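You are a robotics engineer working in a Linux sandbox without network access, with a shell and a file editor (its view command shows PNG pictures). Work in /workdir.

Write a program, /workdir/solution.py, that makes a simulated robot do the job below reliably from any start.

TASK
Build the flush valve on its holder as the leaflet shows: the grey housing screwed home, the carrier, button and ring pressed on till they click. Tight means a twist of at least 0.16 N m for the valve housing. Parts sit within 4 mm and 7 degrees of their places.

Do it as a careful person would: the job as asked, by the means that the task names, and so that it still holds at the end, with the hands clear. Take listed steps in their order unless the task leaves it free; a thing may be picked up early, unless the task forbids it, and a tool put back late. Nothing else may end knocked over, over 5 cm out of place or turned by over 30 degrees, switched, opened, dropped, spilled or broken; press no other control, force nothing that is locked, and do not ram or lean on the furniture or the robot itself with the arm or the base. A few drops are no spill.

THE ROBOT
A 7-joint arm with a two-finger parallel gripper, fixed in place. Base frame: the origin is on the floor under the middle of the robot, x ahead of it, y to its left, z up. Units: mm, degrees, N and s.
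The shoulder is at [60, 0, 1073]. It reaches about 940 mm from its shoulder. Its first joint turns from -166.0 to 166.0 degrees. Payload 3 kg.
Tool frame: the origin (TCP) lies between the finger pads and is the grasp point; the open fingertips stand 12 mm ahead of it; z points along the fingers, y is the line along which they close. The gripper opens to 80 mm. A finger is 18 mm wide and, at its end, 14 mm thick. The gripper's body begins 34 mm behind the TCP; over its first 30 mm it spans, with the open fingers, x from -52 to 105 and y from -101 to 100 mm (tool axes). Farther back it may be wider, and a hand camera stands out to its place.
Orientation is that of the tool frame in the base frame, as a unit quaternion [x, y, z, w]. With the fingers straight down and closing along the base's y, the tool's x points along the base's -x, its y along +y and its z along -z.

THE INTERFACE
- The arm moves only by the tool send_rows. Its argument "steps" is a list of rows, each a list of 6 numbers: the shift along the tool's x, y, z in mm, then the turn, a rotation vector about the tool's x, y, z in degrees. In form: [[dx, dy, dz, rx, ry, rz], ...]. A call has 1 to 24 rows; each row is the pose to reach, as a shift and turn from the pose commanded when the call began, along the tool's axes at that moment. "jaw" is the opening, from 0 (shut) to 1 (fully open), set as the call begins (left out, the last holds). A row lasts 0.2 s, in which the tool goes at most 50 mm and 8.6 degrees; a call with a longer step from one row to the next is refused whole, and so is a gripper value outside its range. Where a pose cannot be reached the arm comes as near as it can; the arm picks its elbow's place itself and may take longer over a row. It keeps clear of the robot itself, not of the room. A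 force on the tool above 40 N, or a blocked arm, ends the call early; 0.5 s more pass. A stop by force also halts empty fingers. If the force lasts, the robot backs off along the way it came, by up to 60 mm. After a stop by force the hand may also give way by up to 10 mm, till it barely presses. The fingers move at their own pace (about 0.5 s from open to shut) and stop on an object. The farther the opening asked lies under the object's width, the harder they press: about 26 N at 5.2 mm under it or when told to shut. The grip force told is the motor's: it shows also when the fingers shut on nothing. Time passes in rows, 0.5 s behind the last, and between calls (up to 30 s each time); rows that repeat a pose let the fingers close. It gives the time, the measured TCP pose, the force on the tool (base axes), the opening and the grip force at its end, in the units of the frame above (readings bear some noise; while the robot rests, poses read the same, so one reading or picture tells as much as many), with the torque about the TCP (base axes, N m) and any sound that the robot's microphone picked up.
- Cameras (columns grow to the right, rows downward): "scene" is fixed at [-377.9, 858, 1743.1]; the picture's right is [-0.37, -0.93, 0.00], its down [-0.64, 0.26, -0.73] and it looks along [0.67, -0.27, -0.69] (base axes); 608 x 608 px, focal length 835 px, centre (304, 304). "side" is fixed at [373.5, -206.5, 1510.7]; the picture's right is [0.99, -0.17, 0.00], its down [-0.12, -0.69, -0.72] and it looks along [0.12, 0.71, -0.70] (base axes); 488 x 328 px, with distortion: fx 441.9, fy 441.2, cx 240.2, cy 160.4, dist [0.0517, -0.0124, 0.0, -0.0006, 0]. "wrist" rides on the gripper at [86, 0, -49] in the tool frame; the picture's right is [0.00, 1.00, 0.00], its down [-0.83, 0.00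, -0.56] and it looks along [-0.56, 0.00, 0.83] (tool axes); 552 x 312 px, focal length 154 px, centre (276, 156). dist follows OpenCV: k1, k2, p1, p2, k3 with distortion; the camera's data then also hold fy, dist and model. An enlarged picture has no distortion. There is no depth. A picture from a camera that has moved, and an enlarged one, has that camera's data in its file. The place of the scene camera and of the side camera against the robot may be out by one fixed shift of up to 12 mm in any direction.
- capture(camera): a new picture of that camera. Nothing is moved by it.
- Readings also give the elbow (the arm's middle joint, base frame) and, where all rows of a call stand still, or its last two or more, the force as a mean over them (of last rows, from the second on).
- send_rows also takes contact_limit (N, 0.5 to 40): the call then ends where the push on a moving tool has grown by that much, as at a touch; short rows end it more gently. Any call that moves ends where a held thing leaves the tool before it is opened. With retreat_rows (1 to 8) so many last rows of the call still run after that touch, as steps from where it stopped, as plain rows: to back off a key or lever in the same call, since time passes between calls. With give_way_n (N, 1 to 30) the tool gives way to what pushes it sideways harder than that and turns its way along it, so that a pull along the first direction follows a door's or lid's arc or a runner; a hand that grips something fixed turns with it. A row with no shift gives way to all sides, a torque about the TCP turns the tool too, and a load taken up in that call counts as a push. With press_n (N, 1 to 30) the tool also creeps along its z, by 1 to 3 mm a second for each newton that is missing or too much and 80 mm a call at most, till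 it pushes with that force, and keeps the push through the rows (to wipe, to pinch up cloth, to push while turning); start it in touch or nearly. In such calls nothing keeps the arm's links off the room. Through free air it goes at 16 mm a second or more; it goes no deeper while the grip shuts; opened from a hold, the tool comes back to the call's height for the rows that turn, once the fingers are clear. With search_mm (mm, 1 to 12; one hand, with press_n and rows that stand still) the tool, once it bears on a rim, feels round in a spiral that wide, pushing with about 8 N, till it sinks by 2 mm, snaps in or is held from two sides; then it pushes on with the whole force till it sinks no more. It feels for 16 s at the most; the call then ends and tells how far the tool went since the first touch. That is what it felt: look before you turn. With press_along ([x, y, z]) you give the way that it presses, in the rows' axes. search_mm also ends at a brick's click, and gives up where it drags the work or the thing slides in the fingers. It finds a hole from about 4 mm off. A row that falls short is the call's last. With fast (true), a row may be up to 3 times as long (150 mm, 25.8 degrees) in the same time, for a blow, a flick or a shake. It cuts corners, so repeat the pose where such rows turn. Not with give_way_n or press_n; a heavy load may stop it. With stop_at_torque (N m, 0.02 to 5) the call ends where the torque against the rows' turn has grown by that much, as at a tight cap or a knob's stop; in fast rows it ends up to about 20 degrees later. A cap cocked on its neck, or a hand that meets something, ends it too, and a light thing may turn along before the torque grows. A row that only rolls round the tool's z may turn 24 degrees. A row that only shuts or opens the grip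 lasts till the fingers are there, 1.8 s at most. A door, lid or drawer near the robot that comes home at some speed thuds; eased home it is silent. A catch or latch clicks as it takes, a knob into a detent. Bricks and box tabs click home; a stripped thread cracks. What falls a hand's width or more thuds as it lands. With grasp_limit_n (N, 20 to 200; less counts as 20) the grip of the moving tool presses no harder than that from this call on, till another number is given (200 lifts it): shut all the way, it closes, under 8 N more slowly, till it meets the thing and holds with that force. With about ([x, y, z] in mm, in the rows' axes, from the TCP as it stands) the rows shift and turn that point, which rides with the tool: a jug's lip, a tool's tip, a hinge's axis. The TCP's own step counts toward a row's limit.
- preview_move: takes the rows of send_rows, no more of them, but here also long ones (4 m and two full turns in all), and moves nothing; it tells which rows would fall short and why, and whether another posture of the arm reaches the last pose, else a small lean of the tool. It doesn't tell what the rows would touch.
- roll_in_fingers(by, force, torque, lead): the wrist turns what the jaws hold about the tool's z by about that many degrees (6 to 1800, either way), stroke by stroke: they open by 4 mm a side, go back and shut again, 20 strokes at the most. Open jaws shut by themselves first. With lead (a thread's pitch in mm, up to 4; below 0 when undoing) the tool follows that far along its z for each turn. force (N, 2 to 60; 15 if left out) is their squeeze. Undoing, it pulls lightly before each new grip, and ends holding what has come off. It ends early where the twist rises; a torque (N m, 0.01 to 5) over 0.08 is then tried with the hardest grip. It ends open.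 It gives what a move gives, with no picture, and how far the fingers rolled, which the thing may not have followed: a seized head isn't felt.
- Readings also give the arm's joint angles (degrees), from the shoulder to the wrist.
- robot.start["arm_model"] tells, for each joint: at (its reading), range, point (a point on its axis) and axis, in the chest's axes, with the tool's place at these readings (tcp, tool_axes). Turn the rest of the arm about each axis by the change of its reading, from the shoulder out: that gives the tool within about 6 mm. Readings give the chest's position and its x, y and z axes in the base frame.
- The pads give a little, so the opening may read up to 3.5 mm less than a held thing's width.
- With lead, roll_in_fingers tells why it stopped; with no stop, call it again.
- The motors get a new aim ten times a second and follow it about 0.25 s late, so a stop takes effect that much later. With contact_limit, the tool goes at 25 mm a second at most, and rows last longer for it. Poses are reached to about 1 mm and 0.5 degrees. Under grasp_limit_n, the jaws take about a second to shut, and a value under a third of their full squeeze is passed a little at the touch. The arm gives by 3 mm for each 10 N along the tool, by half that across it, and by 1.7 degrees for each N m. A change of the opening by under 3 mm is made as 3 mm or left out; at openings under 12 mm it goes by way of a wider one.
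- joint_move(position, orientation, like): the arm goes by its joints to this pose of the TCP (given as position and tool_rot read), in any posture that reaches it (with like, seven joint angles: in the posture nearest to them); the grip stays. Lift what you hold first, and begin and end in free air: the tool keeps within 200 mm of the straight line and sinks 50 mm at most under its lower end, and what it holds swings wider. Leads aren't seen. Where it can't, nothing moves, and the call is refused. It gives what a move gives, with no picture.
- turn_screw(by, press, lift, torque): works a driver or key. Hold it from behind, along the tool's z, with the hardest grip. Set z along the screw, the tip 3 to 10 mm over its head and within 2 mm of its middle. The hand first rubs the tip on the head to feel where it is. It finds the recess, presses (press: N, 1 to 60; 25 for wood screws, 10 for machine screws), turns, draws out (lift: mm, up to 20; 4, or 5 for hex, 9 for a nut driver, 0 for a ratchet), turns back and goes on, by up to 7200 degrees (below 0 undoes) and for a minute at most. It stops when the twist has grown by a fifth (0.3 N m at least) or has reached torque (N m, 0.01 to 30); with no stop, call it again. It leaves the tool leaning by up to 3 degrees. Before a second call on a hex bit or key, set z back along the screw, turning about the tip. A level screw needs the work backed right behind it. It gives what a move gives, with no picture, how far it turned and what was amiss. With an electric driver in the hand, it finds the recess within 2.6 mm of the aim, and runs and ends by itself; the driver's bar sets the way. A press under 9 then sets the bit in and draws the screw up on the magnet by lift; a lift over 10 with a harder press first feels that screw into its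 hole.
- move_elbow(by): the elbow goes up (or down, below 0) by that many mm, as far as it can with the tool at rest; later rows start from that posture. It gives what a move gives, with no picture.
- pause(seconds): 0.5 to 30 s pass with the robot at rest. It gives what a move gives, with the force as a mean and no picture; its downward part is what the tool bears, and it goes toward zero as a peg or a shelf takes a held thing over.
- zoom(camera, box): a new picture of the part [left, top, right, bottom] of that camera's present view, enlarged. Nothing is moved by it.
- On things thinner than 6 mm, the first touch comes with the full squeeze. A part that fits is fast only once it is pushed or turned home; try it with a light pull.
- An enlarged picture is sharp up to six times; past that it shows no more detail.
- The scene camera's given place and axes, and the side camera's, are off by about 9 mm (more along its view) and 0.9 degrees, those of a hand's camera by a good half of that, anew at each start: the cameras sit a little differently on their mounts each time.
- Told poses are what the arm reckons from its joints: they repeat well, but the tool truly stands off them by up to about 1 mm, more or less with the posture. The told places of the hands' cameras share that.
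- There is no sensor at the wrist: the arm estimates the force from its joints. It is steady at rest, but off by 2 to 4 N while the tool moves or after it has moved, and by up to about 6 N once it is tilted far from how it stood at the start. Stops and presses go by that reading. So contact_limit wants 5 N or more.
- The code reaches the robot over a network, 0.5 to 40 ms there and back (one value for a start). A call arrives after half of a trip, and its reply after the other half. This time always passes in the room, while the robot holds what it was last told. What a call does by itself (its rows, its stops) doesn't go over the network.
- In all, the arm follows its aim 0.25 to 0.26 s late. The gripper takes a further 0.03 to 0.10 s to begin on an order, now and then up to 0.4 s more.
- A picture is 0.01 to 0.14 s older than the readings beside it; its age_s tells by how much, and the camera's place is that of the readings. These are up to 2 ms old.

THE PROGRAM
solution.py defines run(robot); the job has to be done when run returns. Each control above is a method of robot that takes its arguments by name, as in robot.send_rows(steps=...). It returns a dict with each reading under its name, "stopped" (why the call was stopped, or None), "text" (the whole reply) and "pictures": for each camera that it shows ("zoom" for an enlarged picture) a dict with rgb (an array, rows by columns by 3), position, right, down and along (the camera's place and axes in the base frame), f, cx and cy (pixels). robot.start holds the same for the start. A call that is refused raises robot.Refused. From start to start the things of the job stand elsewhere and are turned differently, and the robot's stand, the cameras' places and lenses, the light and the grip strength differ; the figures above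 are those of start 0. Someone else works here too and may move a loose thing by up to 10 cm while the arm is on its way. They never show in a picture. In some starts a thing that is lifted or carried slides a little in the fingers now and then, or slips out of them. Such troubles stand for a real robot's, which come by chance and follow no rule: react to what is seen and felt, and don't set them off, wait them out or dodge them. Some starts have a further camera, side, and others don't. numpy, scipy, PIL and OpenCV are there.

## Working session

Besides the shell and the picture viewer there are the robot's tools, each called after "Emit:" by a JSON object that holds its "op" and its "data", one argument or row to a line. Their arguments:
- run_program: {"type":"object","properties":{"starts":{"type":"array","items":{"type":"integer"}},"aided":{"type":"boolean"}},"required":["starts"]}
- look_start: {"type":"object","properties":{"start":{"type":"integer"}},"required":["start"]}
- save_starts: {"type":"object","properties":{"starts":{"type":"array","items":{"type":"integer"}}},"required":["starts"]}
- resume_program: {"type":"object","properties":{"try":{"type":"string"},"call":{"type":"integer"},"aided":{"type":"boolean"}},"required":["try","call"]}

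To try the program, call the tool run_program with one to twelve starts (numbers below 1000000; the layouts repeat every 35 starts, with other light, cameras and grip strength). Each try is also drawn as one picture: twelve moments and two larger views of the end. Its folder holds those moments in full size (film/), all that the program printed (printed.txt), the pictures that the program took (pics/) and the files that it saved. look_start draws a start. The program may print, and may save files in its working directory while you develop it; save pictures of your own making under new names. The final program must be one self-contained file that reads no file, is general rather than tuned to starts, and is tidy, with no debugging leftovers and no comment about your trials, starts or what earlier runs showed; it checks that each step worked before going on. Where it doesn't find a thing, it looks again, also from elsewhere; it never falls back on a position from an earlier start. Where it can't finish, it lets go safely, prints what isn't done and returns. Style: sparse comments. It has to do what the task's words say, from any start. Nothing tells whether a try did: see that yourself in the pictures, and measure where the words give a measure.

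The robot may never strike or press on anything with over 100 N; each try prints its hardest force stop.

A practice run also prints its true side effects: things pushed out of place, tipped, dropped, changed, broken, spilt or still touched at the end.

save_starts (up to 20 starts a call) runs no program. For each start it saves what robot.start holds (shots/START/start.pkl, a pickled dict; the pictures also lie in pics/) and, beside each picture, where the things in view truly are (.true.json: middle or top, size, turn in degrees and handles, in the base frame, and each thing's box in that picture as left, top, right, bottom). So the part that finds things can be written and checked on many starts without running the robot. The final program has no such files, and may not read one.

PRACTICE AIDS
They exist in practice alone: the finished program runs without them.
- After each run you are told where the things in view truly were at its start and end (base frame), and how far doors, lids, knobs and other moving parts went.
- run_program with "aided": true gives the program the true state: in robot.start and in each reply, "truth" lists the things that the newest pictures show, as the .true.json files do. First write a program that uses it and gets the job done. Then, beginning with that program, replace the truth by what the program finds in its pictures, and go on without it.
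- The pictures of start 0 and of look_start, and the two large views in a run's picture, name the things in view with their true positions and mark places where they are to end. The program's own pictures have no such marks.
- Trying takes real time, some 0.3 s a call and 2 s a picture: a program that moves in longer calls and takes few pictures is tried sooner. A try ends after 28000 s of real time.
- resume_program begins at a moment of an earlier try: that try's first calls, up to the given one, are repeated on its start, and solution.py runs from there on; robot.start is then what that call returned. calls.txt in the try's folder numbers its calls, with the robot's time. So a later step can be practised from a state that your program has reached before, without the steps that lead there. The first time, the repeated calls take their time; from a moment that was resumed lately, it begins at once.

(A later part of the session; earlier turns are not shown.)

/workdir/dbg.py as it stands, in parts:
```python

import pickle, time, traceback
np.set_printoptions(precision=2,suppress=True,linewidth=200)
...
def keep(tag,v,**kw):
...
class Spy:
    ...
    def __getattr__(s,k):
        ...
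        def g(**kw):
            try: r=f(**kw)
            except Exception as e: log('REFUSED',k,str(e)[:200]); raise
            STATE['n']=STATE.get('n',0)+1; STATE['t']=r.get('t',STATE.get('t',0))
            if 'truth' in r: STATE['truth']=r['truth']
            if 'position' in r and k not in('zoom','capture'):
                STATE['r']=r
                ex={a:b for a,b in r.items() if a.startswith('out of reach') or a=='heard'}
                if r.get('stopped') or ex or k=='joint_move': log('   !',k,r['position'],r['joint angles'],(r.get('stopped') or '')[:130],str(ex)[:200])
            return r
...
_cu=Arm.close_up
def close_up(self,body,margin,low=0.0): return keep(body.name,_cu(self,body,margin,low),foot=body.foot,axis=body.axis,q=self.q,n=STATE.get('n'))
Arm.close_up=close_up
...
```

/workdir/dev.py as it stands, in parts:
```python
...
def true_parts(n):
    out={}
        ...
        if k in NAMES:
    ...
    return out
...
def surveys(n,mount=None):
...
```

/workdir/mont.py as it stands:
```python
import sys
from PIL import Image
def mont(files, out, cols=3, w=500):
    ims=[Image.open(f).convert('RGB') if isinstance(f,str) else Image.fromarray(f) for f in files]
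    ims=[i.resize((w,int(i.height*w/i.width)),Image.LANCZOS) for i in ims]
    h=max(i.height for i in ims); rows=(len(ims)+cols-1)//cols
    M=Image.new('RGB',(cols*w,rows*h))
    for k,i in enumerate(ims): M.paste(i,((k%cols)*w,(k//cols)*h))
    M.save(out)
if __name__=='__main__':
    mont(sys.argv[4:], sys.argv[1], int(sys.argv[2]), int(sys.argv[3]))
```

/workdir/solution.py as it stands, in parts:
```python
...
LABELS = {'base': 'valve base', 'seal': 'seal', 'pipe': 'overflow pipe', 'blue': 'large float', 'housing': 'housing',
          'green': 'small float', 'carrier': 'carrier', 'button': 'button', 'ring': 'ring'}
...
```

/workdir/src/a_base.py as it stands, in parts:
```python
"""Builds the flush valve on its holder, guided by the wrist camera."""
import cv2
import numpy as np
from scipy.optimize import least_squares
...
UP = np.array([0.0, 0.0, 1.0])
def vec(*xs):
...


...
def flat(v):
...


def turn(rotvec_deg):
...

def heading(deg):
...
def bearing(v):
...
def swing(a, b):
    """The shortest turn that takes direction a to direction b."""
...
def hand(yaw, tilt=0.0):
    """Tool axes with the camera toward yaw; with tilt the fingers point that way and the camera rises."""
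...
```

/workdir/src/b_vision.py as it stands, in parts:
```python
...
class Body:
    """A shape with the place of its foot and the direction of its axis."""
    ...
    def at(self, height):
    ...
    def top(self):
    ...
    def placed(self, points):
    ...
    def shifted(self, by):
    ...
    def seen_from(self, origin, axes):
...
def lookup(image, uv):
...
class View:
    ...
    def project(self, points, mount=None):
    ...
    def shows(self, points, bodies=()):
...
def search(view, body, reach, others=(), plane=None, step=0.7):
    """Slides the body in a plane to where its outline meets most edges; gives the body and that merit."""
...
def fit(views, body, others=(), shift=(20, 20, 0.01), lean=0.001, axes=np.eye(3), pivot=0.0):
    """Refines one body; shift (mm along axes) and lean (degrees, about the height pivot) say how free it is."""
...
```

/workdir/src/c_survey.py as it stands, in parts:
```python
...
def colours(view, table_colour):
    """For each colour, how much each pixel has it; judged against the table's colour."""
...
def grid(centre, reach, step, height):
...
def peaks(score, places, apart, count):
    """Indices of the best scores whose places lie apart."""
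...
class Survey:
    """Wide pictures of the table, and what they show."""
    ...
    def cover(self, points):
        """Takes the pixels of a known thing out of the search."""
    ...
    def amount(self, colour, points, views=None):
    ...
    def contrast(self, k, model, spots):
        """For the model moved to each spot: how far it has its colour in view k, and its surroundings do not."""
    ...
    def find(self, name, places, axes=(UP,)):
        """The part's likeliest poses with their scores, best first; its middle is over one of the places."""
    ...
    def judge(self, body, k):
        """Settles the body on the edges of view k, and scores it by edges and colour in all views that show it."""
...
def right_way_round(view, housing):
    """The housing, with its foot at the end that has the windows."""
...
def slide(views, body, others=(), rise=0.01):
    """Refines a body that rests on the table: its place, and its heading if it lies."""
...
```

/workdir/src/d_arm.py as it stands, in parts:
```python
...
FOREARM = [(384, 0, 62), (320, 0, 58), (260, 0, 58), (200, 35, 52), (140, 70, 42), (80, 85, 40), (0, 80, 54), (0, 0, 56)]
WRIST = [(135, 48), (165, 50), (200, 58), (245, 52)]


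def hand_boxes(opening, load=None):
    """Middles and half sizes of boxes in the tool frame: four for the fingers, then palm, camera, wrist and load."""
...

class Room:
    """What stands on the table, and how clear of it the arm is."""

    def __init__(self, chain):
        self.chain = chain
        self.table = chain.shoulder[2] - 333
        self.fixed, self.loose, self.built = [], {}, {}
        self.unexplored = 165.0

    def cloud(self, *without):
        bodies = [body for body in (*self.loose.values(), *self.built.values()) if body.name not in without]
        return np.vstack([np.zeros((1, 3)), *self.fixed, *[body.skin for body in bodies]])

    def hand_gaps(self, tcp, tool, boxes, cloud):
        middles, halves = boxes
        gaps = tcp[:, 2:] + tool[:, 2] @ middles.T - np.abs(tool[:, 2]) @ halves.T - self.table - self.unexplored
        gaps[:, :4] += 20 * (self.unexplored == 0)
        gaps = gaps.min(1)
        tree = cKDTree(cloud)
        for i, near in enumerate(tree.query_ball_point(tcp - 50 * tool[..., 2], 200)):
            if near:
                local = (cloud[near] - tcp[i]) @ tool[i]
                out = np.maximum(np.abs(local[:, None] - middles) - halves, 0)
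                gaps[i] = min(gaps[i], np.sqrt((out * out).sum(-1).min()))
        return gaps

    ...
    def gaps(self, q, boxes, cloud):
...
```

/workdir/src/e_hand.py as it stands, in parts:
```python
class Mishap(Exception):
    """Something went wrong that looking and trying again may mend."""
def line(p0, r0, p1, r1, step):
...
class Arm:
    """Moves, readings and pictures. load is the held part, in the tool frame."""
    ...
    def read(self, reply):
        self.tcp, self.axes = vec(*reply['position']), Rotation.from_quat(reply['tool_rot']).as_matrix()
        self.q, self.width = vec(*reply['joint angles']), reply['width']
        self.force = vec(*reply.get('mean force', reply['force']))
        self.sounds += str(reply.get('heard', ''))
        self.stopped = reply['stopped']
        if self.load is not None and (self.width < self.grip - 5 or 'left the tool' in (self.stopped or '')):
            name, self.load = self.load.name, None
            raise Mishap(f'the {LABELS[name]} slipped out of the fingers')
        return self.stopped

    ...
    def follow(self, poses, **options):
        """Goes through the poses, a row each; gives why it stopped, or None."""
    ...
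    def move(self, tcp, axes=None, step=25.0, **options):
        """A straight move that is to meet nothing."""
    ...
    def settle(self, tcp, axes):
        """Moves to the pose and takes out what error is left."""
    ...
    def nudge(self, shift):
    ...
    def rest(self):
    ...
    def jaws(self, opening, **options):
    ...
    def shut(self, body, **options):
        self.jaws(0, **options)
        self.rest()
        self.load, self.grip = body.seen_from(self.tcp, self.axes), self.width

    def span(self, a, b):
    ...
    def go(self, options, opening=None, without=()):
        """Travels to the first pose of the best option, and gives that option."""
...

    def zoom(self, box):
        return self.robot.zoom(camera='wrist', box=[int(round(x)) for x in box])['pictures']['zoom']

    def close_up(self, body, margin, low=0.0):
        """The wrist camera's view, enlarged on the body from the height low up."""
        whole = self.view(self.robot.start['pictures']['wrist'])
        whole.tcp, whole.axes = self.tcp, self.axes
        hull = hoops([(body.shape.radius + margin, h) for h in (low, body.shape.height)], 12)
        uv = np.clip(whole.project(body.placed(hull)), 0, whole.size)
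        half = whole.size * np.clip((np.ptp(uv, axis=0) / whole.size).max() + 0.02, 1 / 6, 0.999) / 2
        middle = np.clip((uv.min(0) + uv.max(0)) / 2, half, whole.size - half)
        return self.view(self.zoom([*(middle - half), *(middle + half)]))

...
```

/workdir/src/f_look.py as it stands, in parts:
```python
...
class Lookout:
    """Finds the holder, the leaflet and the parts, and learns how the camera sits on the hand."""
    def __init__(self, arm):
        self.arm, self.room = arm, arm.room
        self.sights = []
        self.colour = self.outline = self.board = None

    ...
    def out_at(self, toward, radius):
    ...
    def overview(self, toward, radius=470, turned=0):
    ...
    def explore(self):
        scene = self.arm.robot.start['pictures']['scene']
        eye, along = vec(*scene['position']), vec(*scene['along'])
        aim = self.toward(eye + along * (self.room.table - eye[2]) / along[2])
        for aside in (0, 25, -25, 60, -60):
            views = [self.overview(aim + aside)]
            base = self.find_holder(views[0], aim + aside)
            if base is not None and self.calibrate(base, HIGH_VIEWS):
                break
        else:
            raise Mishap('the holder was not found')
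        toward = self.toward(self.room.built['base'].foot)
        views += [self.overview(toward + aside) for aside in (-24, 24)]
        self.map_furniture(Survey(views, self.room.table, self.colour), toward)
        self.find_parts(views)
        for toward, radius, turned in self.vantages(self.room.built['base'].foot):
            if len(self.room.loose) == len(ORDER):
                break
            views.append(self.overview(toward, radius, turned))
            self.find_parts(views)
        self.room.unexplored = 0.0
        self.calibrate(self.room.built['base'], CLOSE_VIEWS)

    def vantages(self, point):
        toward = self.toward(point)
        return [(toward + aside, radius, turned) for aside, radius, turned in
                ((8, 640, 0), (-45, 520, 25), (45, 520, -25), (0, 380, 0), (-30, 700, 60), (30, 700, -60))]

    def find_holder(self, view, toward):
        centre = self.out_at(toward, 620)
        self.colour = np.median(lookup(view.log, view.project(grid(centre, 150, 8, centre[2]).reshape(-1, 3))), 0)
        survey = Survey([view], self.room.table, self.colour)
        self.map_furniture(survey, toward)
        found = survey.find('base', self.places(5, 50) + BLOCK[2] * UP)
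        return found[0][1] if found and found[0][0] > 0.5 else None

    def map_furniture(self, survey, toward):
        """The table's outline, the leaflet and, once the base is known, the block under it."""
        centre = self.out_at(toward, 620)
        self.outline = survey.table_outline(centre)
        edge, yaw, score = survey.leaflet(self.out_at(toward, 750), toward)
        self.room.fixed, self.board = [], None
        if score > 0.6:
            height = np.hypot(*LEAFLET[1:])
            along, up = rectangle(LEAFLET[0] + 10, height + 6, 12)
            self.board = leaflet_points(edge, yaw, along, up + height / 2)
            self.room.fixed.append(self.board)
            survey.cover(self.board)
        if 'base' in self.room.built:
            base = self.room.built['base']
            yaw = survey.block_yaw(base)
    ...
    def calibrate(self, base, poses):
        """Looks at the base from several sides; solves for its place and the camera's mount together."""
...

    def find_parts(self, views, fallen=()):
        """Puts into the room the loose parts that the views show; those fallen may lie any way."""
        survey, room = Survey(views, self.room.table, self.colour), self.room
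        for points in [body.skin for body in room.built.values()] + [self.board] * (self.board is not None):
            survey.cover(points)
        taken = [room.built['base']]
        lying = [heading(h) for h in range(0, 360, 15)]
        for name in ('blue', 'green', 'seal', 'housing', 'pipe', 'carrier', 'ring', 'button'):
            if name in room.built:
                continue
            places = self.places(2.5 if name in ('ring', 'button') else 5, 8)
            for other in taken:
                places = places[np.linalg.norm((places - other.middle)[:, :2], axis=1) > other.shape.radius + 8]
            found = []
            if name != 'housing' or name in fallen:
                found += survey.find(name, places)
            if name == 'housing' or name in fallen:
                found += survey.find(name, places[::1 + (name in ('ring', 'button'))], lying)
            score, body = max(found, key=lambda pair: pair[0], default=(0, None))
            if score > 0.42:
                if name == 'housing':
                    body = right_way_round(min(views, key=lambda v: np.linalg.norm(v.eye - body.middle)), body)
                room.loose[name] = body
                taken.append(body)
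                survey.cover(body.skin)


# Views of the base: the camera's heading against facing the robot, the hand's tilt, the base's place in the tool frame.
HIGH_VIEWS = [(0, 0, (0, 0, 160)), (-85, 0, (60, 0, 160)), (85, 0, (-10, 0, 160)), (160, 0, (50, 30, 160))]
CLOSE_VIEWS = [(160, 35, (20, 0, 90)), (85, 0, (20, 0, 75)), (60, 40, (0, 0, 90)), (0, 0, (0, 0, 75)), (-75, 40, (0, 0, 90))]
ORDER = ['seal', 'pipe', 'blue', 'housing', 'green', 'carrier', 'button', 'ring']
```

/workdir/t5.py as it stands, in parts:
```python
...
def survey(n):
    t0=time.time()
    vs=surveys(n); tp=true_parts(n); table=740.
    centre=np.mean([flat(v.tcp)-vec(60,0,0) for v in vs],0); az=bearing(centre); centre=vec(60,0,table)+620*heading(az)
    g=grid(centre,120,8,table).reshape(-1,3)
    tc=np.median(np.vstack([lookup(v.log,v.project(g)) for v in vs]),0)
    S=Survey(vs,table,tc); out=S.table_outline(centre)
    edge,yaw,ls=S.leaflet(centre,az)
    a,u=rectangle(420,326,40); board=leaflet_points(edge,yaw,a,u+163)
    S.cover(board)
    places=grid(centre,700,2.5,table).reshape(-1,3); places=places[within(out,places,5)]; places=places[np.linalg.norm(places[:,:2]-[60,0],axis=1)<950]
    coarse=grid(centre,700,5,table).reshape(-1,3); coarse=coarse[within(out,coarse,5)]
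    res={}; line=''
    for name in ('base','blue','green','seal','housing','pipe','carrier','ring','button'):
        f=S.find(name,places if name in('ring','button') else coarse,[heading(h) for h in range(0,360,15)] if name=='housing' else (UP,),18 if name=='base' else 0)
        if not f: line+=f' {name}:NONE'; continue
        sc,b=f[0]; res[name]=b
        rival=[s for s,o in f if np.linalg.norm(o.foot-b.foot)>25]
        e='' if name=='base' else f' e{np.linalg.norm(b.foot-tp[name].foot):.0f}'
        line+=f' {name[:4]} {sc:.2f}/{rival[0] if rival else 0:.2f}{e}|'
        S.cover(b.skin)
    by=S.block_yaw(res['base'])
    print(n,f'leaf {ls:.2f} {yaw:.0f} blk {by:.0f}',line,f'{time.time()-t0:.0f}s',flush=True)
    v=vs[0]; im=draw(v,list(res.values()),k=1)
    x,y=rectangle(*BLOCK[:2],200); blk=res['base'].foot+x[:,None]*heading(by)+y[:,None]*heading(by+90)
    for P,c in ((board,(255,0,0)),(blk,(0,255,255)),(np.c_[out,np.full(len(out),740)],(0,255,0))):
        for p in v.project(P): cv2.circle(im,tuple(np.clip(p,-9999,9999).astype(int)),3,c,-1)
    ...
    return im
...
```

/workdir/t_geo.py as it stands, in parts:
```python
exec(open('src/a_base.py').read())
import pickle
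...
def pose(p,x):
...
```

```bash
cd /workdir && python3 - <<'E'
import re
p='src/a_base.py'; s=open(p).read()
s=s.replace('import cv2\n','from typing import NamedTuple\n\nimport cv2\n',1)
open(p,'w').write(s)

p='src/d_arm.py'; s=open(p).read()
s=s.replace('''        self.unexplored = 165.0

    def cloud(self, *without):
        bodies = [body for body in (*self.loose.values(), *self.built.values()) if body.name not in without]
        return np.vstack([np.zeros((1, 3)), *self.fixed, *[body.skin for body in bodies]])
''','''        self.unexplored = TALLEST

    def bodies(self, *without):
        return [body for body in (*self.loose.values(), *self.built.values()) if body.name not in without]

    def cloud(self, *without):
        return np.vstack([np.zeros((1, 3)), *self.fixed, *[body.skin for body in self.bodies(*without)]])
''')
s=s.replace('''WRIST = [(135, 48), (165, 50), (200, 58), (245, 52)]
''','''WRIST = [(135, 48), (165, 50), (200, 58), (245, 52)]
TALLEST = 165.0
''')
s=s.replace('''class Room:
    """What stands on the table, and how clear of it the arm is."""
''','''def box_gap(points, boxes):
    out = np.maximum(np.abs(points[:, None] - boxes[0]) - boxes[1], 0)
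    return np.sqrt((out * out).sum(-1).min())


class Room:
    """What stands on the table, and how clear of it the arm is. Below the height unexplored anything may stand."""
''')
s=s.replace('''                local = (cloud[near] - tcp[i]) @ tool[i]
                out = np.maximum(np.abs(local[:, None] - middles) - halves, 0)
                gaps[i] = min(gaps[i], np.sqrt((out * out).sum(-1).min()))
''','''                gaps[i] = min(gaps[i], box_gap((cloud[near] - tcp[i]) @ tool[i], boxes))
''')
open(p,'w').write(s)

p='src/f_look.py'; s=open(p).read()
s=s.replace('''        self.find_parts(views)
        for toward, radius, turned in self.vantages(self.room.built['base'].foot):
            if len(self.room.loose) == len(ORDER):
                break
            views.append(self.overview(toward, radius, turned))
            self.find_parts(views)
        self.room.unexplored = 0.0
        self.calibrate(self.room.built['base'], CLOSE_VIEWS)

    def vantages(self, point):
        toward = self.toward(point)
        return [(toward + aside, radius, turned) for aside, radius, turned in
                ((8, 640, 0), (-45, 520, 25), (45, 520, -25), (0, 380, 0), (-30, 700, 60), (30, 700, -60))]
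''','''        self.find_parts(views)
        self.search_table(self.room.built['base'].foot, views)
        self.calibrate(self.room.built['base'], CLOSE_VIEWS)

    def missing(self):
        return [name for name in ORDER if name not in self.room.loose and name not in self.room.built]

    def search_table(self, point, views=()):
        """Looks from one place after another, round the point, till no part is missing."""
        views, self.room.unexplored = list(views), TALLEST
        radius = np.clip(np.linalg.norm(flat(point - self.arm.chain.shoulder)) - 70, 400, 640)
        for aside, radius, turned in [(0, radius, 0), *VANTAGES]:
            if self.missing():
                views.append(self.overview(self.toward(point) + aside, radius, turned))
                self.find_parts(views)
        self.room.unexplored = 0.0

    def forget_moved(self, survey, names):
        """Takes out of the room those parts whose places the views show bare."""
        for body in [body for body in self.room.loose.values() if body.name in names]:
            paint, others = body.placed(body.shape.paint), self.room.bodies(body.name)
            signs = [survey.amount(body.shape.colour, paint, [k]) > 0.2 or search(view, body, 4, others)[1] > 0.45
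                     for k, view in enumerate(survey.views)
                     if view.shows(paint, others).mean() > 0.9 and np.linalg.norm(body.middle - view.eye) < 600]
            if signs and not any(signs):
                del self.room.loose[body.name]

    def check_around(self):
        """Makes sure that the tall parts in view stand where they stood."""
        tall = [name for name in ('pipe', 'housing', 'blue') if name in self.room.loose]
        if tall:
            self.forget_moved(Survey([self.arm.view(self.arm.capture())], self.room.table, self.colour), tall)
        for name in tall:
            if name not in self.room.loose:
                raise Mishap(f'the {LABELS[name]} is not where it was')
''')
s=s.replace('''        self.sights = []
        self.colour = self.outline''','''        self.sights, self.fallen = [], set()
        self.colour = self.outline''')
a=s.index('    def find_parts('); b=s.index('# Views of the base')
s=s[:a]+'''    def find_parts(self, views):
        """Puts into the room the missing parts that the views show; those fallen may lie any way."""
        survey, room = Survey(views, self.room.table, self.colour), self.room
        self.forget_moved(survey, ORDER)
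        for points in [body.skin for body in room.bodies()] + [self.board] * (self.board is not None):
            survey.cover(points)
        lying = [heading(h) for h in range(0, 360, 15)]
        for name in sorted(self.missing(), key=PLAINEST_FIRST.index):
            places = self.places(2.5 if name in ('ring', 'button') else 5, 8)
            for other in room.bodies():
                places = places[np.linalg.norm((places - other.middle)[:, :2], axis=1) > other.shape.radius + 8]
            found = []
            if name != 'housing' or name in self.fallen:
                found += survey.find(name, places)
            if name == 'housing' or name in self.fallen:
                found += survey.find(name, places[::1 + (name in ('ring', 'button'))], lying)
            score, body = max(found, key=lambda pair: pair[0], default=(0, None))
            if score > 0.42:
                if name == 'housing':
                    body = right_way_round(min(views, key=lambda v: np.linalg.norm(v.eye - body.middle)), body)
                room.loose[name] = body
                survey.cover(body.skin)


'''+s[b:]
s=s.replace('''ORDER = [''','''# Further overviews: degrees aside, distance from the shoulder, the camera's heading against facing the robot.
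VANTAGES = [(-28, 560, 25), (28, 560, -25), (-55, 500, 25), (55, 500, -25), (0, 380, 0), (-20, 700, 60), (20, 700, -60)]
PLAINEST_FIRST = ['blue', 'green', 'seal', 'housing', 'pipe', 'carrier', 'ring', 'button']
ORDER = [''')
open(p,'w').write(s)

p='src/e_hand.py'; s=open(p).read()
s=s.replace('''    def zoom(self, box):''','''    def capture(self):
        self.rest()
        return self.robot.capture(camera='wrist')['pictures']['wrist']

    def zoom(self, box):''')
s=s.replace('''        self.rest()
        whole = self.robot.capture(camera='wrist')['pictures']['wrist']
''','''        whole = self.capture()
''')
open(p,'w').write(s)
E
cat > src/g_job.py <<'E'


# ---------------------------------------------------------------- the job

class Step(NamedTuple):
    tip: float      # the fingertips' height over the part's foot, in the grip
    width: float    # the part's width there
    onto: str       # the built part that it is aimed at
    entry: float    # its foot's height over the base's foot where it meets the stack
    home: float     # and where it ends
    push: float     # N, in the grip
    face: float     # the height of the face that fingertips can press on
    spread: float   # their opening for that


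STEPS = {'seal': Step(1.5, 46, 'base', 70, 24, 26, 8, 15),
         'pipe': Step(120, 26, 'seal', 70, 32, 20, 150, 0),
         'blue': Step(30, 47, 'pipe', 182, 36, 12, 40, 31),
         'housing': Step(64, 58, 'pipe', 182, 12, 14, 100, 36),
         'green': Step(15, 42, 'pipe', 182, 112, 12, 26, 31),
         'carrier': Step(24.5, 10, 'pipe', 182, 166, 27, 23, 18),
         'button': Step(3, 23, 'carrier', 199.6, 189, 27, 17.4, 0),
         'ring': Step(3, 50, 'carrier', 206.4, 189, 27, 13, 29)}
CLICKING = ('carrier', 'button', 'ring')
FINGERTIP = 12.0
GIVE = 0.3          # mm per N along the tool


def opening_for(name):
    return min(80, STEPS[name].width + 24)


def grasps(body):
    """Options (cost, [hover, grip], whether the part can go on the stack in that grip)."""
    step, options = STEPS[body.name], []

    def offer(cost, tcp, axes, direct, back=45):
        options.append((cost + 25 * (not direct), [(tcp - back * axes[:, 2], axes), (tcp, axes)], direct))

    if body.axis[2] > 0.9 and body.name != 'housing':
        for yaw in range(0, 360, 15):
            for tilt in (0, 15, -15, 30, -30, 45, 60):
                pad = vec(-np.clip(tilt / 5, -9, 9), 0, FINGERTIP)
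                height = step.tip + (9 - abs(pad[0])) * np.sin(np.radians(abs(tilt)))
                offer(abs(tilt) / 4, body.at(height) - hand(yaw, tilt) @ pad, hand(yaw, tilt), tilt == 0)
    elif body.axis[2] > 0.9:
        for yaw in range(0, 360, 15):
            offer(0, body.at(step.tip + FINGERTIP), hand(yaw, 90), True, 70)
    else:
        palm = [part[4:] for part in hand_boxes(80)]
        for way in (1, -1):
            for tilt in (0, 15, -15, 30, -30, 45, -45):
                for roll in (0, 14, -14):
                    axes = turn(body.axis * roll) @ hand(bearing(way * body.axis), tilt)
                    for share in (0.76, 0.64, 0.5, 0.3, 0.15, 0.88):
                        for back in (0, 6):
                            tcp = body.at(share * body.shape.height) - back * axes[:, 2]
                            if box_gap((body.skin - tcp) @ axes, palm) > 3:
                                direct = body.name == 'housing' and way == 1 and share > 0.6 and tilt <= 0
                                cost = abs(tilt) / 4 + abs(roll) / 3 + back / 2 + 20 * abs(share - 0.76) + 5 * (way < 0)
                                offer(cost, tcp, axes, direct, 65)
                                break
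    return options


def along_with(pose, old, new):
    """The pose that stands to the new body as this one does to the old."""
    rot = swing(old.axis, new.axis)
    return new.middle + rot @ (pose[0] - old.middle), rot @ pose[1]


def carrying(load, foot, yaw, axis=UP):
    """The hand's pose, heading about yaw, that gives the load that foot and axis."""
    axes = swing(hand(yaw) @ load.axis, axis) @ hand(yaw)
    return foot - axes @ load.foot, axes


class Job:
    def __init__(self, robot):
        self.arm = Arm(robot)
        self.room, self.lookout = self.arm.room, Lookout(self.arm)
        self.done, self.last_seen = [], {}
        self.clicks = 0

    def build(self):
        self.lookout.explore()
        for name in ORDER:
            self.persist(name)
            self.done.append(name)

    def persist(self, name):
        for attempt in range(8):
            try:
                if attempt:
                    self.back_off(let_go=attempt % 2 == 0)
                return self.add(name)
            except Mishap as mishap:
                print(f'{LABELS[name]}: {mishap}')
        raise Mishap(f'the {LABELS[name]} could not be fitted')

    def add(self, name):
        if self.arm.load is None and self.lookout.missing():
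            self.seek(name)
        if name not in self.room.built:
            if self.arm.load is None:
                self.fetch(name)
            self.put_on(name)
        if name == 'housing':
            self.screw()
        else:
            self.seat(name)

    def level(self, height, over=None):
        """The point at that height over the base's foot, on the stack's axis or over a given point."""
        base = self.room.built['base'].foot
        return flat(base if over is None else over) + (base[2] + height) * UP

    def stack_top(self):
        return max(body.top[2] for body in self.room.built.values())

    # -------- taking a part

    def seek(self, name):
        """Finds what is missing: on the stack if it was lost there, else on the table."""
        if name in self.lookout.missing() and np.linalg.norm(flat(self.arm.tcp - self.level(0))) < 40:
            self.inspect(name)
        missing = self.lookout.missing()
        if missing:
            self.lookout.search_table(self.arm.tcp if name in missing else self.level(0))
        if name in self.lookout.missing() and self.inspect(name) is None:
            raise Mishap('it is nowhere to be seen')

    def fetch(self, name):
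        """Takes the part, setting it down in a better place first if it cannot be taken the right way."""
        for _ in range(3):
            if self.grasp(self.room.loose[name]):
                return
            self.set_down()
        raise Mishap('no good grip was found')

    def sight(self, body, reach):
        """The loose part as a close look shows it."""
        self.arm.rest()
        view, others = self.arm.close_up(body, reach), self.room.bodies(body.name)
        seen, share = slide([view], search(view, body, reach, others)[0], others)
        if share < 0.5:
            del self.room.loose[body.name]
            raise Mishap('it is not where it was')
        self.room.loose[body.name] = seen
        return seen

    def grasp(self, body):
        arm, name = self.arm, body.name
        _, (hover, grip), direct = arm.go(grasps(body), opening_for(name), without=[name])
        self.lookout.check_around()
        seen = self.sight(body, 12)
        arm.move(*along_with(hover, body, seen))
        arm.move(*along_with(grip, body, seen), step=4, contact_limit=12)
        seen = self.sight(seen, 4)
        arm.settle(*along_with(grip, body, seen))
        arm.shut(seen)
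        del self.room.loose[name]
        if not -6 < arm.width - STEPS[name].width < 3 and seen.axis[2] > 0.9 or arm.width < 3:
            arm.jaws(opening_for(name))
            raise Mishap('the fingers did not close on it rightly')
        self.lookout.fallen.add(name)
        arm.move(arm.tcp + 40 * UP, step=8)
        self.check_load()
        return direct

    def check_load(self):
        """Measures how the part sits in the fingers."""
        arm = self.arm
        arm.rest()
        view, held = arm.close_up(arm.held, 8), arm.held
        x, y, z = arm.axes.T
        pivot = (arm.tcp - held.foot) @ held.axis
        held = held.shifted(y * ((arm.tcp - held.at(pivot)) @ y))
        for leans in ((0,), (-6, 6, -12, 12, -20, 20)):
            guesses = [Body(held.name, held.at(pivot) - pivot * axis, axis) for axis in (turn(y * a) @ held.axis for a in leans)]
            seen = max((search(view, guess, 9, plane=(x, z)) for guess in guesses), key=lambda pair: pair[1])[0]
            seen, share = fit([view], seen, shift=(3, 1, 3), lean=2, axes=arm.axes, pivot=pivot)
            if share > 0.6:
                arm.load = seen.seen_from(view.tcp, view.axes)
                return
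        raise Mishap('it cannot be made out in the fingers')

    def free_spots(self):
        """Places on the table with room round them, within easy reach and not behind the stack."""
        room, shoulder = self.room, self.arm.chain.shoulder
        spots, base = self.lookout.places(15, 60), self.level(0)
        space = cKDTree(room.cloud()[:, :2]).query(spots[:, :2])[0]
        radius = np.linalg.norm((spots - shoulder)[:, :2], axis=1)
        aside = np.abs((spots - base) @ heading(self.lookout.toward(base) + 90))
        merit = np.minimum(space, 110) + np.minimum(aside, 180) / 4 - np.abs(radius - 590) / 5
        return spots[peaks(np.where(space > 55, merit, -999), spots, 60, 6)]

    def set_down(self):
        """Puts the load on a free place: upright, or lying if it is the housing or cannot be stood up."""
        arm, load, options = self.arm, self.arm.load, []
        for rank, spot in enumerate(self.free_spots()):
            for yaw in range(0, 360, 20):
                rests = [(spot, UP, 0)] * (load.name != 'housing')
                if abs(load.axis[0]) > 0.6:
                    axis = heading(yaw) * np.sign(load.axis[0])
                    rests.append((spot + load.shape.radius * UP - axis * load.shape.height / 2, axis, 30))
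                for foot, axis, cost in rests:
                    poses = [carrying(load, foot + height * UP, yaw, axis) for height in (40, 0)]
                    options.append((cost + 2 * rank, poses, (foot, yaw, axis)))
        foot, yaw, axis = arm.go(options)[2]
        try:
            self.check_load()
        except Mishap:
            if arm.load is None:
                raise
        arm.settle(*carrying(arm.load, foot + 8 * UP, yaw, axis))
        self.lower(arm.tcp[2] - 18, 5, step=1.0)
        body = arm.held
        arm.jaws(opening_for(load.name))
        self.room.loose[load.name] = Body(load.name, flat(body.foot) + foot[2] * UP, axis)
        arm.move(arm.tcp - 50 * arm.axes[:, 2], step=10)

    # -------- putting it on

    def lower(self, lowest, limit, step=1.5, quick_to=None):
        """Creeps down to a height or till the push reaches the limit, then takes the push off.

        Gives the height reached and the push there."""
        arm = self.arm
        arm.rest()
        free = arm.force[2]
        if quick_to is not None and quick_to < arm.tcp[2]:
            arm.follow(line(arm.tcp, arm.axes, flat(arm.tcp) + quick_to * UP, arm.axes, 2), contact_limit=9)
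        for _ in range(int(max(arm.tcp[2] - lowest, 0) / step) + 12):
            if arm.tcp[2] < lowest + step / 2 or arm.nudge(-step * UP) or arm.force[2] - free > limit:
                break
        reached, push = arm.tcp[2], arm.force[2] - free
        if push > 4:
            arm.nudge(UP * push * GIVE * (0.5 + 0.5 * abs(arm.axes[2, 2])))
        return reached, push

    def aim(self, name):
        """Where the top of a built part is, as seen from here."""
        arm, body = self.arm, self.room.built[name]
        others = self.room.bodies(name) + [arm.held] * (arm.load is not None)
        view = arm.close_up(body, 6, low=max(body.shape.height - 30, 0) * (name == 'pipe'))
        seen, share = slide([view], search(view, body, 4, others)[0], others)
        if share < 0.5:
            raise Mishap(f'the {LABELS[name]} cannot be made out on the holder')
        return seen.top

    def put_on(self, name):
        arm, step = self.arm, STEPS[name]
        over = self.room.built[step.onto].top
        end = step.home
        if name in ('blue', 'green'):
            end = max(end, step.entry - 31 - (arm.tcp - arm.held.foot) @ arm.held.axis)
        options = [(0, [carrying(arm.load, self.level(h, over), yaw) for h in (step.entry + 40, end)], yaw)
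                   for yaw in range(0, 360, 15)]
        yaw = arm.go(options, without=self.room.built)[2]
        self.check_load()
        arm.settle(*carrying(arm.load, self.level(step.entry + 40, over), yaw))
        over = (over + self.level(0)) / 2 if name == 'housing' else self.aim(step.onto)
        arm.settle(*carrying(arm.load, self.level(step.entry + 4, over), yaw))
        above = arm.tcp[2] - arm.held.foot[2]
        if name in ('blue', 'green'):
            end = max(step.home, step.entry - 31 - above)
        floor = self.level(end)[2] + above
        self.clicks = arm.sounds.count('snap')
        reached, _ = self.lower(floor - (0 if end > step.home else 6), step.push,
                                quick_to=None if step.push > 20 else floor + 7)
        if reached - floor > (9 if name == 'housing' else (step.entry - end) * 0.6):
            raise Mishap('it does not go on')
        self.room.built[name] = Body(name, self.level(step.home, over))
        arm.jaws(opening_for(name))
        self.withdraw()

    def withdraw(self):
        """Takes the open hand, or the held part, off the stack."""
        arm = self.arm
        if arm.load is None and arm.axes[2, 2] > -0.7:
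            arm.move(arm.tcp - 70 * arm.axes[:, 2], step=10)
        else:
            lowest = arm.tcp[2] - FINGERTIP if arm.load is None else arm.held.foot[2]
            arm.move(arm.tcp + max(self.stack_top() + 33 - lowest, 0) * UP, step=8)

    def back_off(self, let_go):
        """After a mishap: gets the hand clear, and with let_go puts down what it holds."""
        arm = self.arm
        arm.rest()
        if arm.load is None and arm.width < 60 and arm.squeeze > 5:
            arm.jaws(min(arm.width + 20, 80))
        if np.linalg.norm(flat(arm.tcp - self.level(0))) < 40:
            self.withdraw()
        elif arm.tcp[2] < self.room.table + 200:
            arm.move(arm.tcp + 40 * (UP if arm.load else -arm.axes[:, 2]), step=8)
        if arm.load is not None and let_go:
            self.set_down()

    # -------- seating it

    def inspect(self, name, opening=80):
        """Looks for the part on the stack; gives how far it is over its place there, or None."""
        arm, room, step = self.arm, self.room, STEPS[name]
        over = room.built[step.onto].top if step.home > 100 else self.level(0)
        home = Body(name, self.level(step.home, over))
        others = room.bodies(name)
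        tcp = flat(over) + (max(self.stack_top(), home.top[2]) + 45) * UP
        if np.linalg.norm(arm.tcp - tcp) > 12 or arm.axes[2, 2] > -0.98:
            arm.go([(0, [(tcp, hand(yaw))]) for yaw in range(0, 360, 15)], opening)
        arm.rest()
        room.built.pop(name, None)
        for low, high in ((0, 0), (0, step.entry - step.home)):
            view = arm.close_up(home, 6, high=home.shape.height + high + 6)
            guesses = [search(view, home.shifted(h * UP), 2.5, others) for h in np.arange(low, high + 1, 3)]
            seen = max(guesses, key=lambda pair: pair[1])[0]
            seen, share = fit([view], seen, others, shift=(1, 1, 3), lean=1)
            if share > 0.55:
                room.built[name] = Body(name, self.level(step.home, seen.top))
                return seen.foot[2] - home.foot[2]
        return None

    def seat(self, name):
        """Sees that the part is down in its place, pressing it there if it is a push fit or has stuck."""
        arm, step = self.arm, STEPS[name]
        for attempt in range(3):
            high = self.inspect(name)
            if high is None:
                raise Mishap('it is not on the holder')
            if high < 3 and name not in (*CLICKING, 'seal'):
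                return
            high = self.press(name, high, 31 + 2 * attempt)
            clicked = arm.sounds.count('snap') > self.clicks
            if high < 2.5 and (name not in CLICKING or clicked or attempt == 2):
                return
        raise Mishap('it does not go home')

    def press(self, name, high, force):
        """Presses the part down with the fingertips; gives how far over its place it then is."""
        arm, step = self.arm, STEPS[name]
        home = self.room.built[name].at(step.face) + FINGERTIP * UP
        lowest = max(home[2] - 4, self.stack_top() - 31)
        if abs(arm.width - step.spread) > 1:
            arm.jaws(step.spread)
        arm.settle(flat(home) + arm.tcp[2] * UP, hand(bearing(arm.axes[:, 0])))
        arm.move(flat(home) + max(home[2] + high + 5, lowest) * UP, step=4, contact_limit=12)
        reached, _ = self.lower(lowest, force)
        self.withdraw()
        return reached - home[2]

    def screw(self):
        """Turns the housing home, stroke by stroke, from the side."""
        arm, room = self.arm, self.room
        centre = self.level(STEPS['housing'].home + 78)
        options = [((70 - span) / 4, [(centre - 70 * heading(yaw), hand(yaw, 90))]
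                    + [(centre, hand(yaw - k * span / 2, 90)) for k in range(3)], (yaw, yaw - span))
                   for yaw in range(0, 360, 10) for span in (70, 50, 30)]
        first, last = arm.go(options, 80, without=room.built)[2]
        arm.move(centre, hand(first, 90), step=8, contact_limit=12)

        def stroke(to, sink=0.0, **options):
            now = to + (bearing(arm.axes[:, 2]) - to + 180) % 360 - 180
            n = int(abs(to - now) / (4 if sink else 7)) + 1
            arm.follow([(centre - sink * UP * k / n, hand(now + (to - now) * k / n, 90)) for k in range(1, n + 1)], **options)
            return abs((bearing(arm.axes[:, 2]) - now + 180) % 360 - 180)

        heights, firm = [self.housing_height()], 0
        for _ in range(int(1500 / (first - last))):
            arm.settle(centre, hand(first, 90))
            arm.jaws(0, grasp_limit_n=22)
            arm.rest()
            if abs(arm.width - STEPS['housing'].width) > 5:
                break
            turned = stroke(last, 1.0, stop_at_torque=0.6)
            firm = firm + 1 if arm.stopped and (turned < 30 or not firm) else 0
            arm.jaws(80, grasp_limit_n=200)
            stroke(first)
            heights.append(self.housing_height())
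            strokes = int(250 / (first - last)) + 1
            still = len(heights) > strokes and heights[-strokes - 1] - heights[-1] < 0.4
            if heights[-1] < 2.2 and (firm >= 2 or still):
                self.withdraw()
                return
            if firm >= 4:
                break
        arm.jaws(80, grasp_limit_n=200)
        raise Mishap('it does not screw home')

    def housing_height(self):
        """How far the housing stands over its place, seen from the side."""
        home, others = Body('housing', self.level(STEPS['housing'].home)), self.room.bodies('housing')
        self.arm.rest()
        view = self.arm.close_up(home, 6, low=50, high=116)
        seen = max((search(view, home.shifted(h * UP), 1.5, others) for h in range(0, 14)), key=lambda pair: pair[1])[0]
        seen, share = fit([view], seen, others, shift=(0.3, 0.3, 3))
        if share < 0.5:
            raise Mishap('it cannot be made out on the holder')
        return seen.foot[2] - home.foot[2]

    def leave(self):
        """Puts down what is held and takes the hand well clear."""
        try:
            self.back_off(let_go=True)
            tcp = self.lookout.out_at(self.lookout.toward(self.arm.tcp), 430) + 380 * UP
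            self.arm.go([(0, [(tcp, hand(yaw))]) for yaw in range(0, 360, 30)], 80)
        except Mishap as mishap:
            print(f'while leaving: {mishap}')


def run(robot):
    job = Job(robot)
    try:
        job.build()
    except (Mishap, robot.Refused) as trouble:
        print(f'{trouble}. Not done: ' + ', '.join(LABELS[name] for name in ORDER if name not in job.done))
    else:
        print('The flush valve is built.')
    job.leave()
E
python3 - <<'E'
p='/workdir/src/e_hand.py'; s=open(p).read()
s=s.replace('''    def close_up(self, body, margin, low=0.0):
        """The wrist camera's view, enlarged on the body from the height low up."""''','''    def close_up(self, body, margin, low=0.0, high=None):
        """The wrist camera's view, enlarged on the body, or on its axis between two heights."""''')
s=s.replace("for h in (low, body.shape.height)], 12)","for h in (low, high or body.shape.height)], 12)")
s=s.replace("        self.q, self.width = vec(*reply['joint angles']), reply['width']\n","        self.q, self.width, self.squeeze = vec(*reply['joint angles']), reply['width'], reply['finger_force']\n")
open(p,'w').write(s)
p='/workdir/dbg.py'; s=open(p).read()
s=s.replace("def close_up(self,body,margin,low=0.0): return keep(body.name,_cu(self,body,margin,low),","def close_up(self,body,margin,low=0.0,high=None): return keep(body.name+':'+sys._getframe(1).f_code.co_name,_cu(self,body,margin,low,high),")
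s=s.replace("import pickle, time, traceback","import pickle, time, traceback, sys")
s=s.replace("if r.get('stopped') or ex or k=='joint_move':","if r.get('stopped') or ex:")
open(p,'w').write(s)
p='/workdir/dev.py'; s=open(p).read()
s=s.replace("[a-f]_","[a-g]_")
open(p,'w').write(s)
E
sed -i "s/,18 if name=='base' else 0)/)/; s/f=S.find(name,places if name in('ring','button') else coarse,/f=S.find(name,(places if name in('ring','button') else coarse)+UP*18*(name=='base'),/; s/sc,b=f\[0\]; res\[name\]=b/sc,b=f[0]; b=right_way_round(min(vs,key=lambda v:np.linalg.norm(v.eye-b.middle)),b) if name=='housing' else b; res[name]=b/" t5.py && time python3 t5.py
```

```text
3 leaf 1.19 51 blk 135  base 0.61/0.16| blue 0.79/0.19 e10| gree 0.75/0.00 e3| seal 0.68/0.00 e2| hous 0.65/0.60 e7| pipe 0.65/0.21 e4| carr 0.64/0.41 e5| ring 0.60/0.54 e14| butt 0.48/0.17 e6| 4s
0 leaf 1.11 31 blk 135  base 0.65/0.12| blue 0.91/0.21 e5| gree 0.78/0.11 e5| seal 0.79/0.00 e4| hous 0.71/0.69 e6| pipe 0.33/0.31 e756| carr 0.68/0.32 e11| ring 0.77/0.01 e12| butt 0.61/0.00 e8| 5s
4 leaf 1.08 36 blk 135  base 0.77/0.17| blue 0.76/0.21 e4| gree 0.86/0.01 e2| seal 0.85/0.00 e9| hous 0.77/0.62 e5| pipe 0.67/0.08 e9| carr 0.77/0.24 e5| ring 0.81/0.11 e5| butt 0.77/0.00 e4| 4s
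1 leaf 1.06 38 blk 135  base 0.71/0.08| blue 0.89/0.14 e4| gree 0.83/0.11 e7| seal 0.90/0.00 e5| hous 0.69/0.68 e5| pipe 0.78/0.22 e7| carr 0.78/0.26 e3| ring 0.64/0.12 e14| butt 0.58/0.16 e4| 4s
5 leaf 1.01 -1 blk 90  base 0.61/0.17| blue 0.74/0.19 e12| gree 0.87/0.00 e8| seal 0.72/0.00 e2| hous 0.61/0.58 e6| pipe 0.78/0.13 e15| carr 0.71/0.37 e2| ring 0.66/0.55 e4| butt 0.52/0.00 e3| 5s
2 leaf 1.16 49 blk 134  base 0.71/0.20| blue 0.90/0.16 e3| gree 0.86/0.18 e7| seal 0.88/0.00 e3| hous 0.67/0.62 e1| pipe 0.77/0.14 e3| carr 0.76/0.20 e3| ring 0.89/0.10 e1| butt 0.74/0.07 e3| 4s
9 leaf 1.29 37 blk 136  base 0.63/0.23| blue 0.83/0.13 e4| gree 0.78/0.01 e10| seal 0.82/0.00 e5| hous 0.77/0.66 e7| pipe 0.69/0.32 e8| carr 0.74/0.20 e14| ring 0.87/0.13 e10| butt 0.57/0.03 e8| 4s
6 leaf 1.04 50 blk 135  base 0.65/0.15| blue 0.84/0.35 e4| gree 0.79/0.08 e4| seal 0.78/0.00 e4| hous 0.56/0.50 e10| pipe 0.65/0.14 e7| carr 0.75/0.32 e10| ring 0.70/0.00 e12| butt 0.53/0.10 e6| 4s
10 leaf 1.24 48 blk 135  base 0.72/0.17| blue 0.89/0.14 e1| gree 0.90/0.01 e4| seal 0.88/0.00 e6| hous 0.69/0.66 e1| pipe 0.74/0.20 e2| carr 0.77/0.22 e0| ring 0.80/0.00 e2| butt 0.72/0.05 e1| 4s
7 leaf 1.06 95 blk 2  base 0.71/0.15| blue 0.92/0.20 e0| gree 0.86/0.00 e2| seal 0.91/0.00 e1| hous 0.78/0.77 e2| pipe 0.84/0.21 e4| carr 0.77/0.37 e3| ring 0.59/0.01 e16| butt 0.44/0.08 e2| 4s
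11 leaf 1.06 38 blk 136  base 0.73/0.21| blue 0.91/0.15 e17| gree 0.90/0.05 e11| seal 0.89/0.00 e10| hous 0.67/0.61 e10| pipe 0.21/0.16 e531| carr 0.74/0.30 e16| ring 0.64/0.18 e16| butt 0.76/0.07 e4| 4s
8 leaf 1.12 45 blk 135  base 0.81/0.24| blue 0.90/0.13 e5| gree 0.85/0.16 e8| seal 0.88/0.00 e5| hous 0.74/0.73 e6| pipe 0.90/0.29 e7| carr 0.81/0.27 e7| ring 0.83/0.13 e7| butt 0.67/0.00 e4| 4s
12 leaf 1.15 53 blk 135  base 0.69/0.13| blue 0.90/0.15 e4| gree 0.84/0.14 e3| seal 0.85/0.00 e6| hous 0.76/0.70 e1| pipe 0.72/0.00 e5| carr 0.77/0.28 e2| ring 0.76/0.29 e2| butt 0.63/0.00 e7| 4s
15 leaf 1.07 38 blk 136  base 0.64/0.21| blue 0.80/0.16 e5| gree 0.80/0.01 e5| seal 0.66/0.00 e3| hous 0.65/0.62 e1| pipe 0.63/0.11 e2| carr 0.71/0.33 e4| ring 0.56/0.11 e16| butt 0.46/0.07 e10| 4s
13 leaf 1.28 44 blk 135  base 0.74/0.19| blue 0.91/0.16 e3| gree 0.89/0.00 e3| seal 0.89/0.00 e5| hous 0.79/0.73 e2| pipe 0.76/0.18 e7| carr 0.76/0.15 e2| ring 0.90/0.00 e2| butt 0.67/0.05 e2| 4s
16 leaf 1.20 48 blk 135  base 0.74/0.20| blue 0.89/0.17 e7| gree 0.87/0.10 e5| seal 0.90/0.00 e3| hous 0.80/0.75 e7| pipe 0.75/0.22 e9| carr 0.81/0.45 e5| ring 0.88/0.03 e6| butt 0.79/0.00 e5| 4s
14 leaf 1.07 65 blk 135  base 0.69/0.12| blue 0.90/0.64 e3| gree 0.88/0.02 e9| seal 0.89/0.00 e5| hous 0.66/0.61 e9| pipe 0.71/0.23 e4| carr 0.75/0.41 e3| ring 0.83/0.03 e6| butt 0.46/0.00 e7| 4s
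17 leaf 1.09 50 blk 135  base 0.78/0.16| blue 0.90/0.19 e13| gree 0.68/0.10 e12| seal 0.91/0.00 e7| hous 0.72/0.69 e7| pipe 0.71/0.29 e8| carr 0.82/0.45 e8| ring 0.69/0.04 e7| butt 0.64/0.00 e8| 4s
18 leaf 1.06 -5 blk 90  base 0.72/0.15| blue 0.91/0.19 e11| gree 0.89/0.04 e7| seal 0.77/0.00 e14| hous 0.72/0.69 e1| pipe 0.20/0.14 e690| carr 0.76/0.21 e13| ring 0.80/0.03 e3| butt 0.77/0.00 e3| 4s
19 leaf 1.28 31 blk 135  base 0.76/0.17| blue 0.91/0.18 e2| gree 0.91/0.00 e2| seal 0.87/0.00 e3| hous 0.81/0.73 e1| pipe 0.68/0.20 e2| carr 0.85/0.17 e0| ring 0.84/0.04 e3| butt 0.74/0.00 e1| 4s
real	0m48.618s
user	1m26.694s
sys	0m1.106s
```

```bash
cd /workdir && cat > t8.py <<'E'
from dev import *
ims=[]
for n in (0,11,18):
    vs=surveys(n); b=true_parts(n)['pipe']
    centre=np.mean([flat(v.tcp)-vec(60,0,0) for v in vs],0); az=bearing(centre); centre=vec(60,0,740)+620*heading(az)
    g=grid(centre,120,8,740).reshape(-1,3)
    tc=np.median(np.vstack([lookup(v.log,v.project(g)) for v in vs]),0)
    S=Survey(vs,740.,tc)
    for k,v in enumerate(vs):
        u=v.project(b.middle).astype(int); print(n,k,u,S.contrast(k,Body('pipe',[0,0,0]),grid(b.foot,15,5,740).reshape(-1,3)).max(),S.judge(b,k)[0])
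        im=np.pad(v.rgb,((200,200),(200,200),(0,0))); w=np.pad((S.colours[k]['white']*255).astype(np.uint8),200)
        u=np.clip(u,0,v.size.astype(int)); ims+= [im[u[1]+50:u[1]+350,u[0]+50:u[0]+350],np.dstack([w[u[1]+50:u[1]+350,u[0]+50:u[0]+350]]*3)]
mont(ims,'v/a.png',4,300)
E
python3 t8.py
```

```text
0 0 [1075  408] 0.37406686 0.6323534
0 1 [1791   16] 0.22394681 0.5358143
11 0 [1525  -50] 0.13610655 0.3197707
11 1 [949 252] 0.40072274 0.43321285
18 0 [1673  169] 0.32620046 0.5373602
18 1 [1015  467] 0.47808003 0.5987671
```

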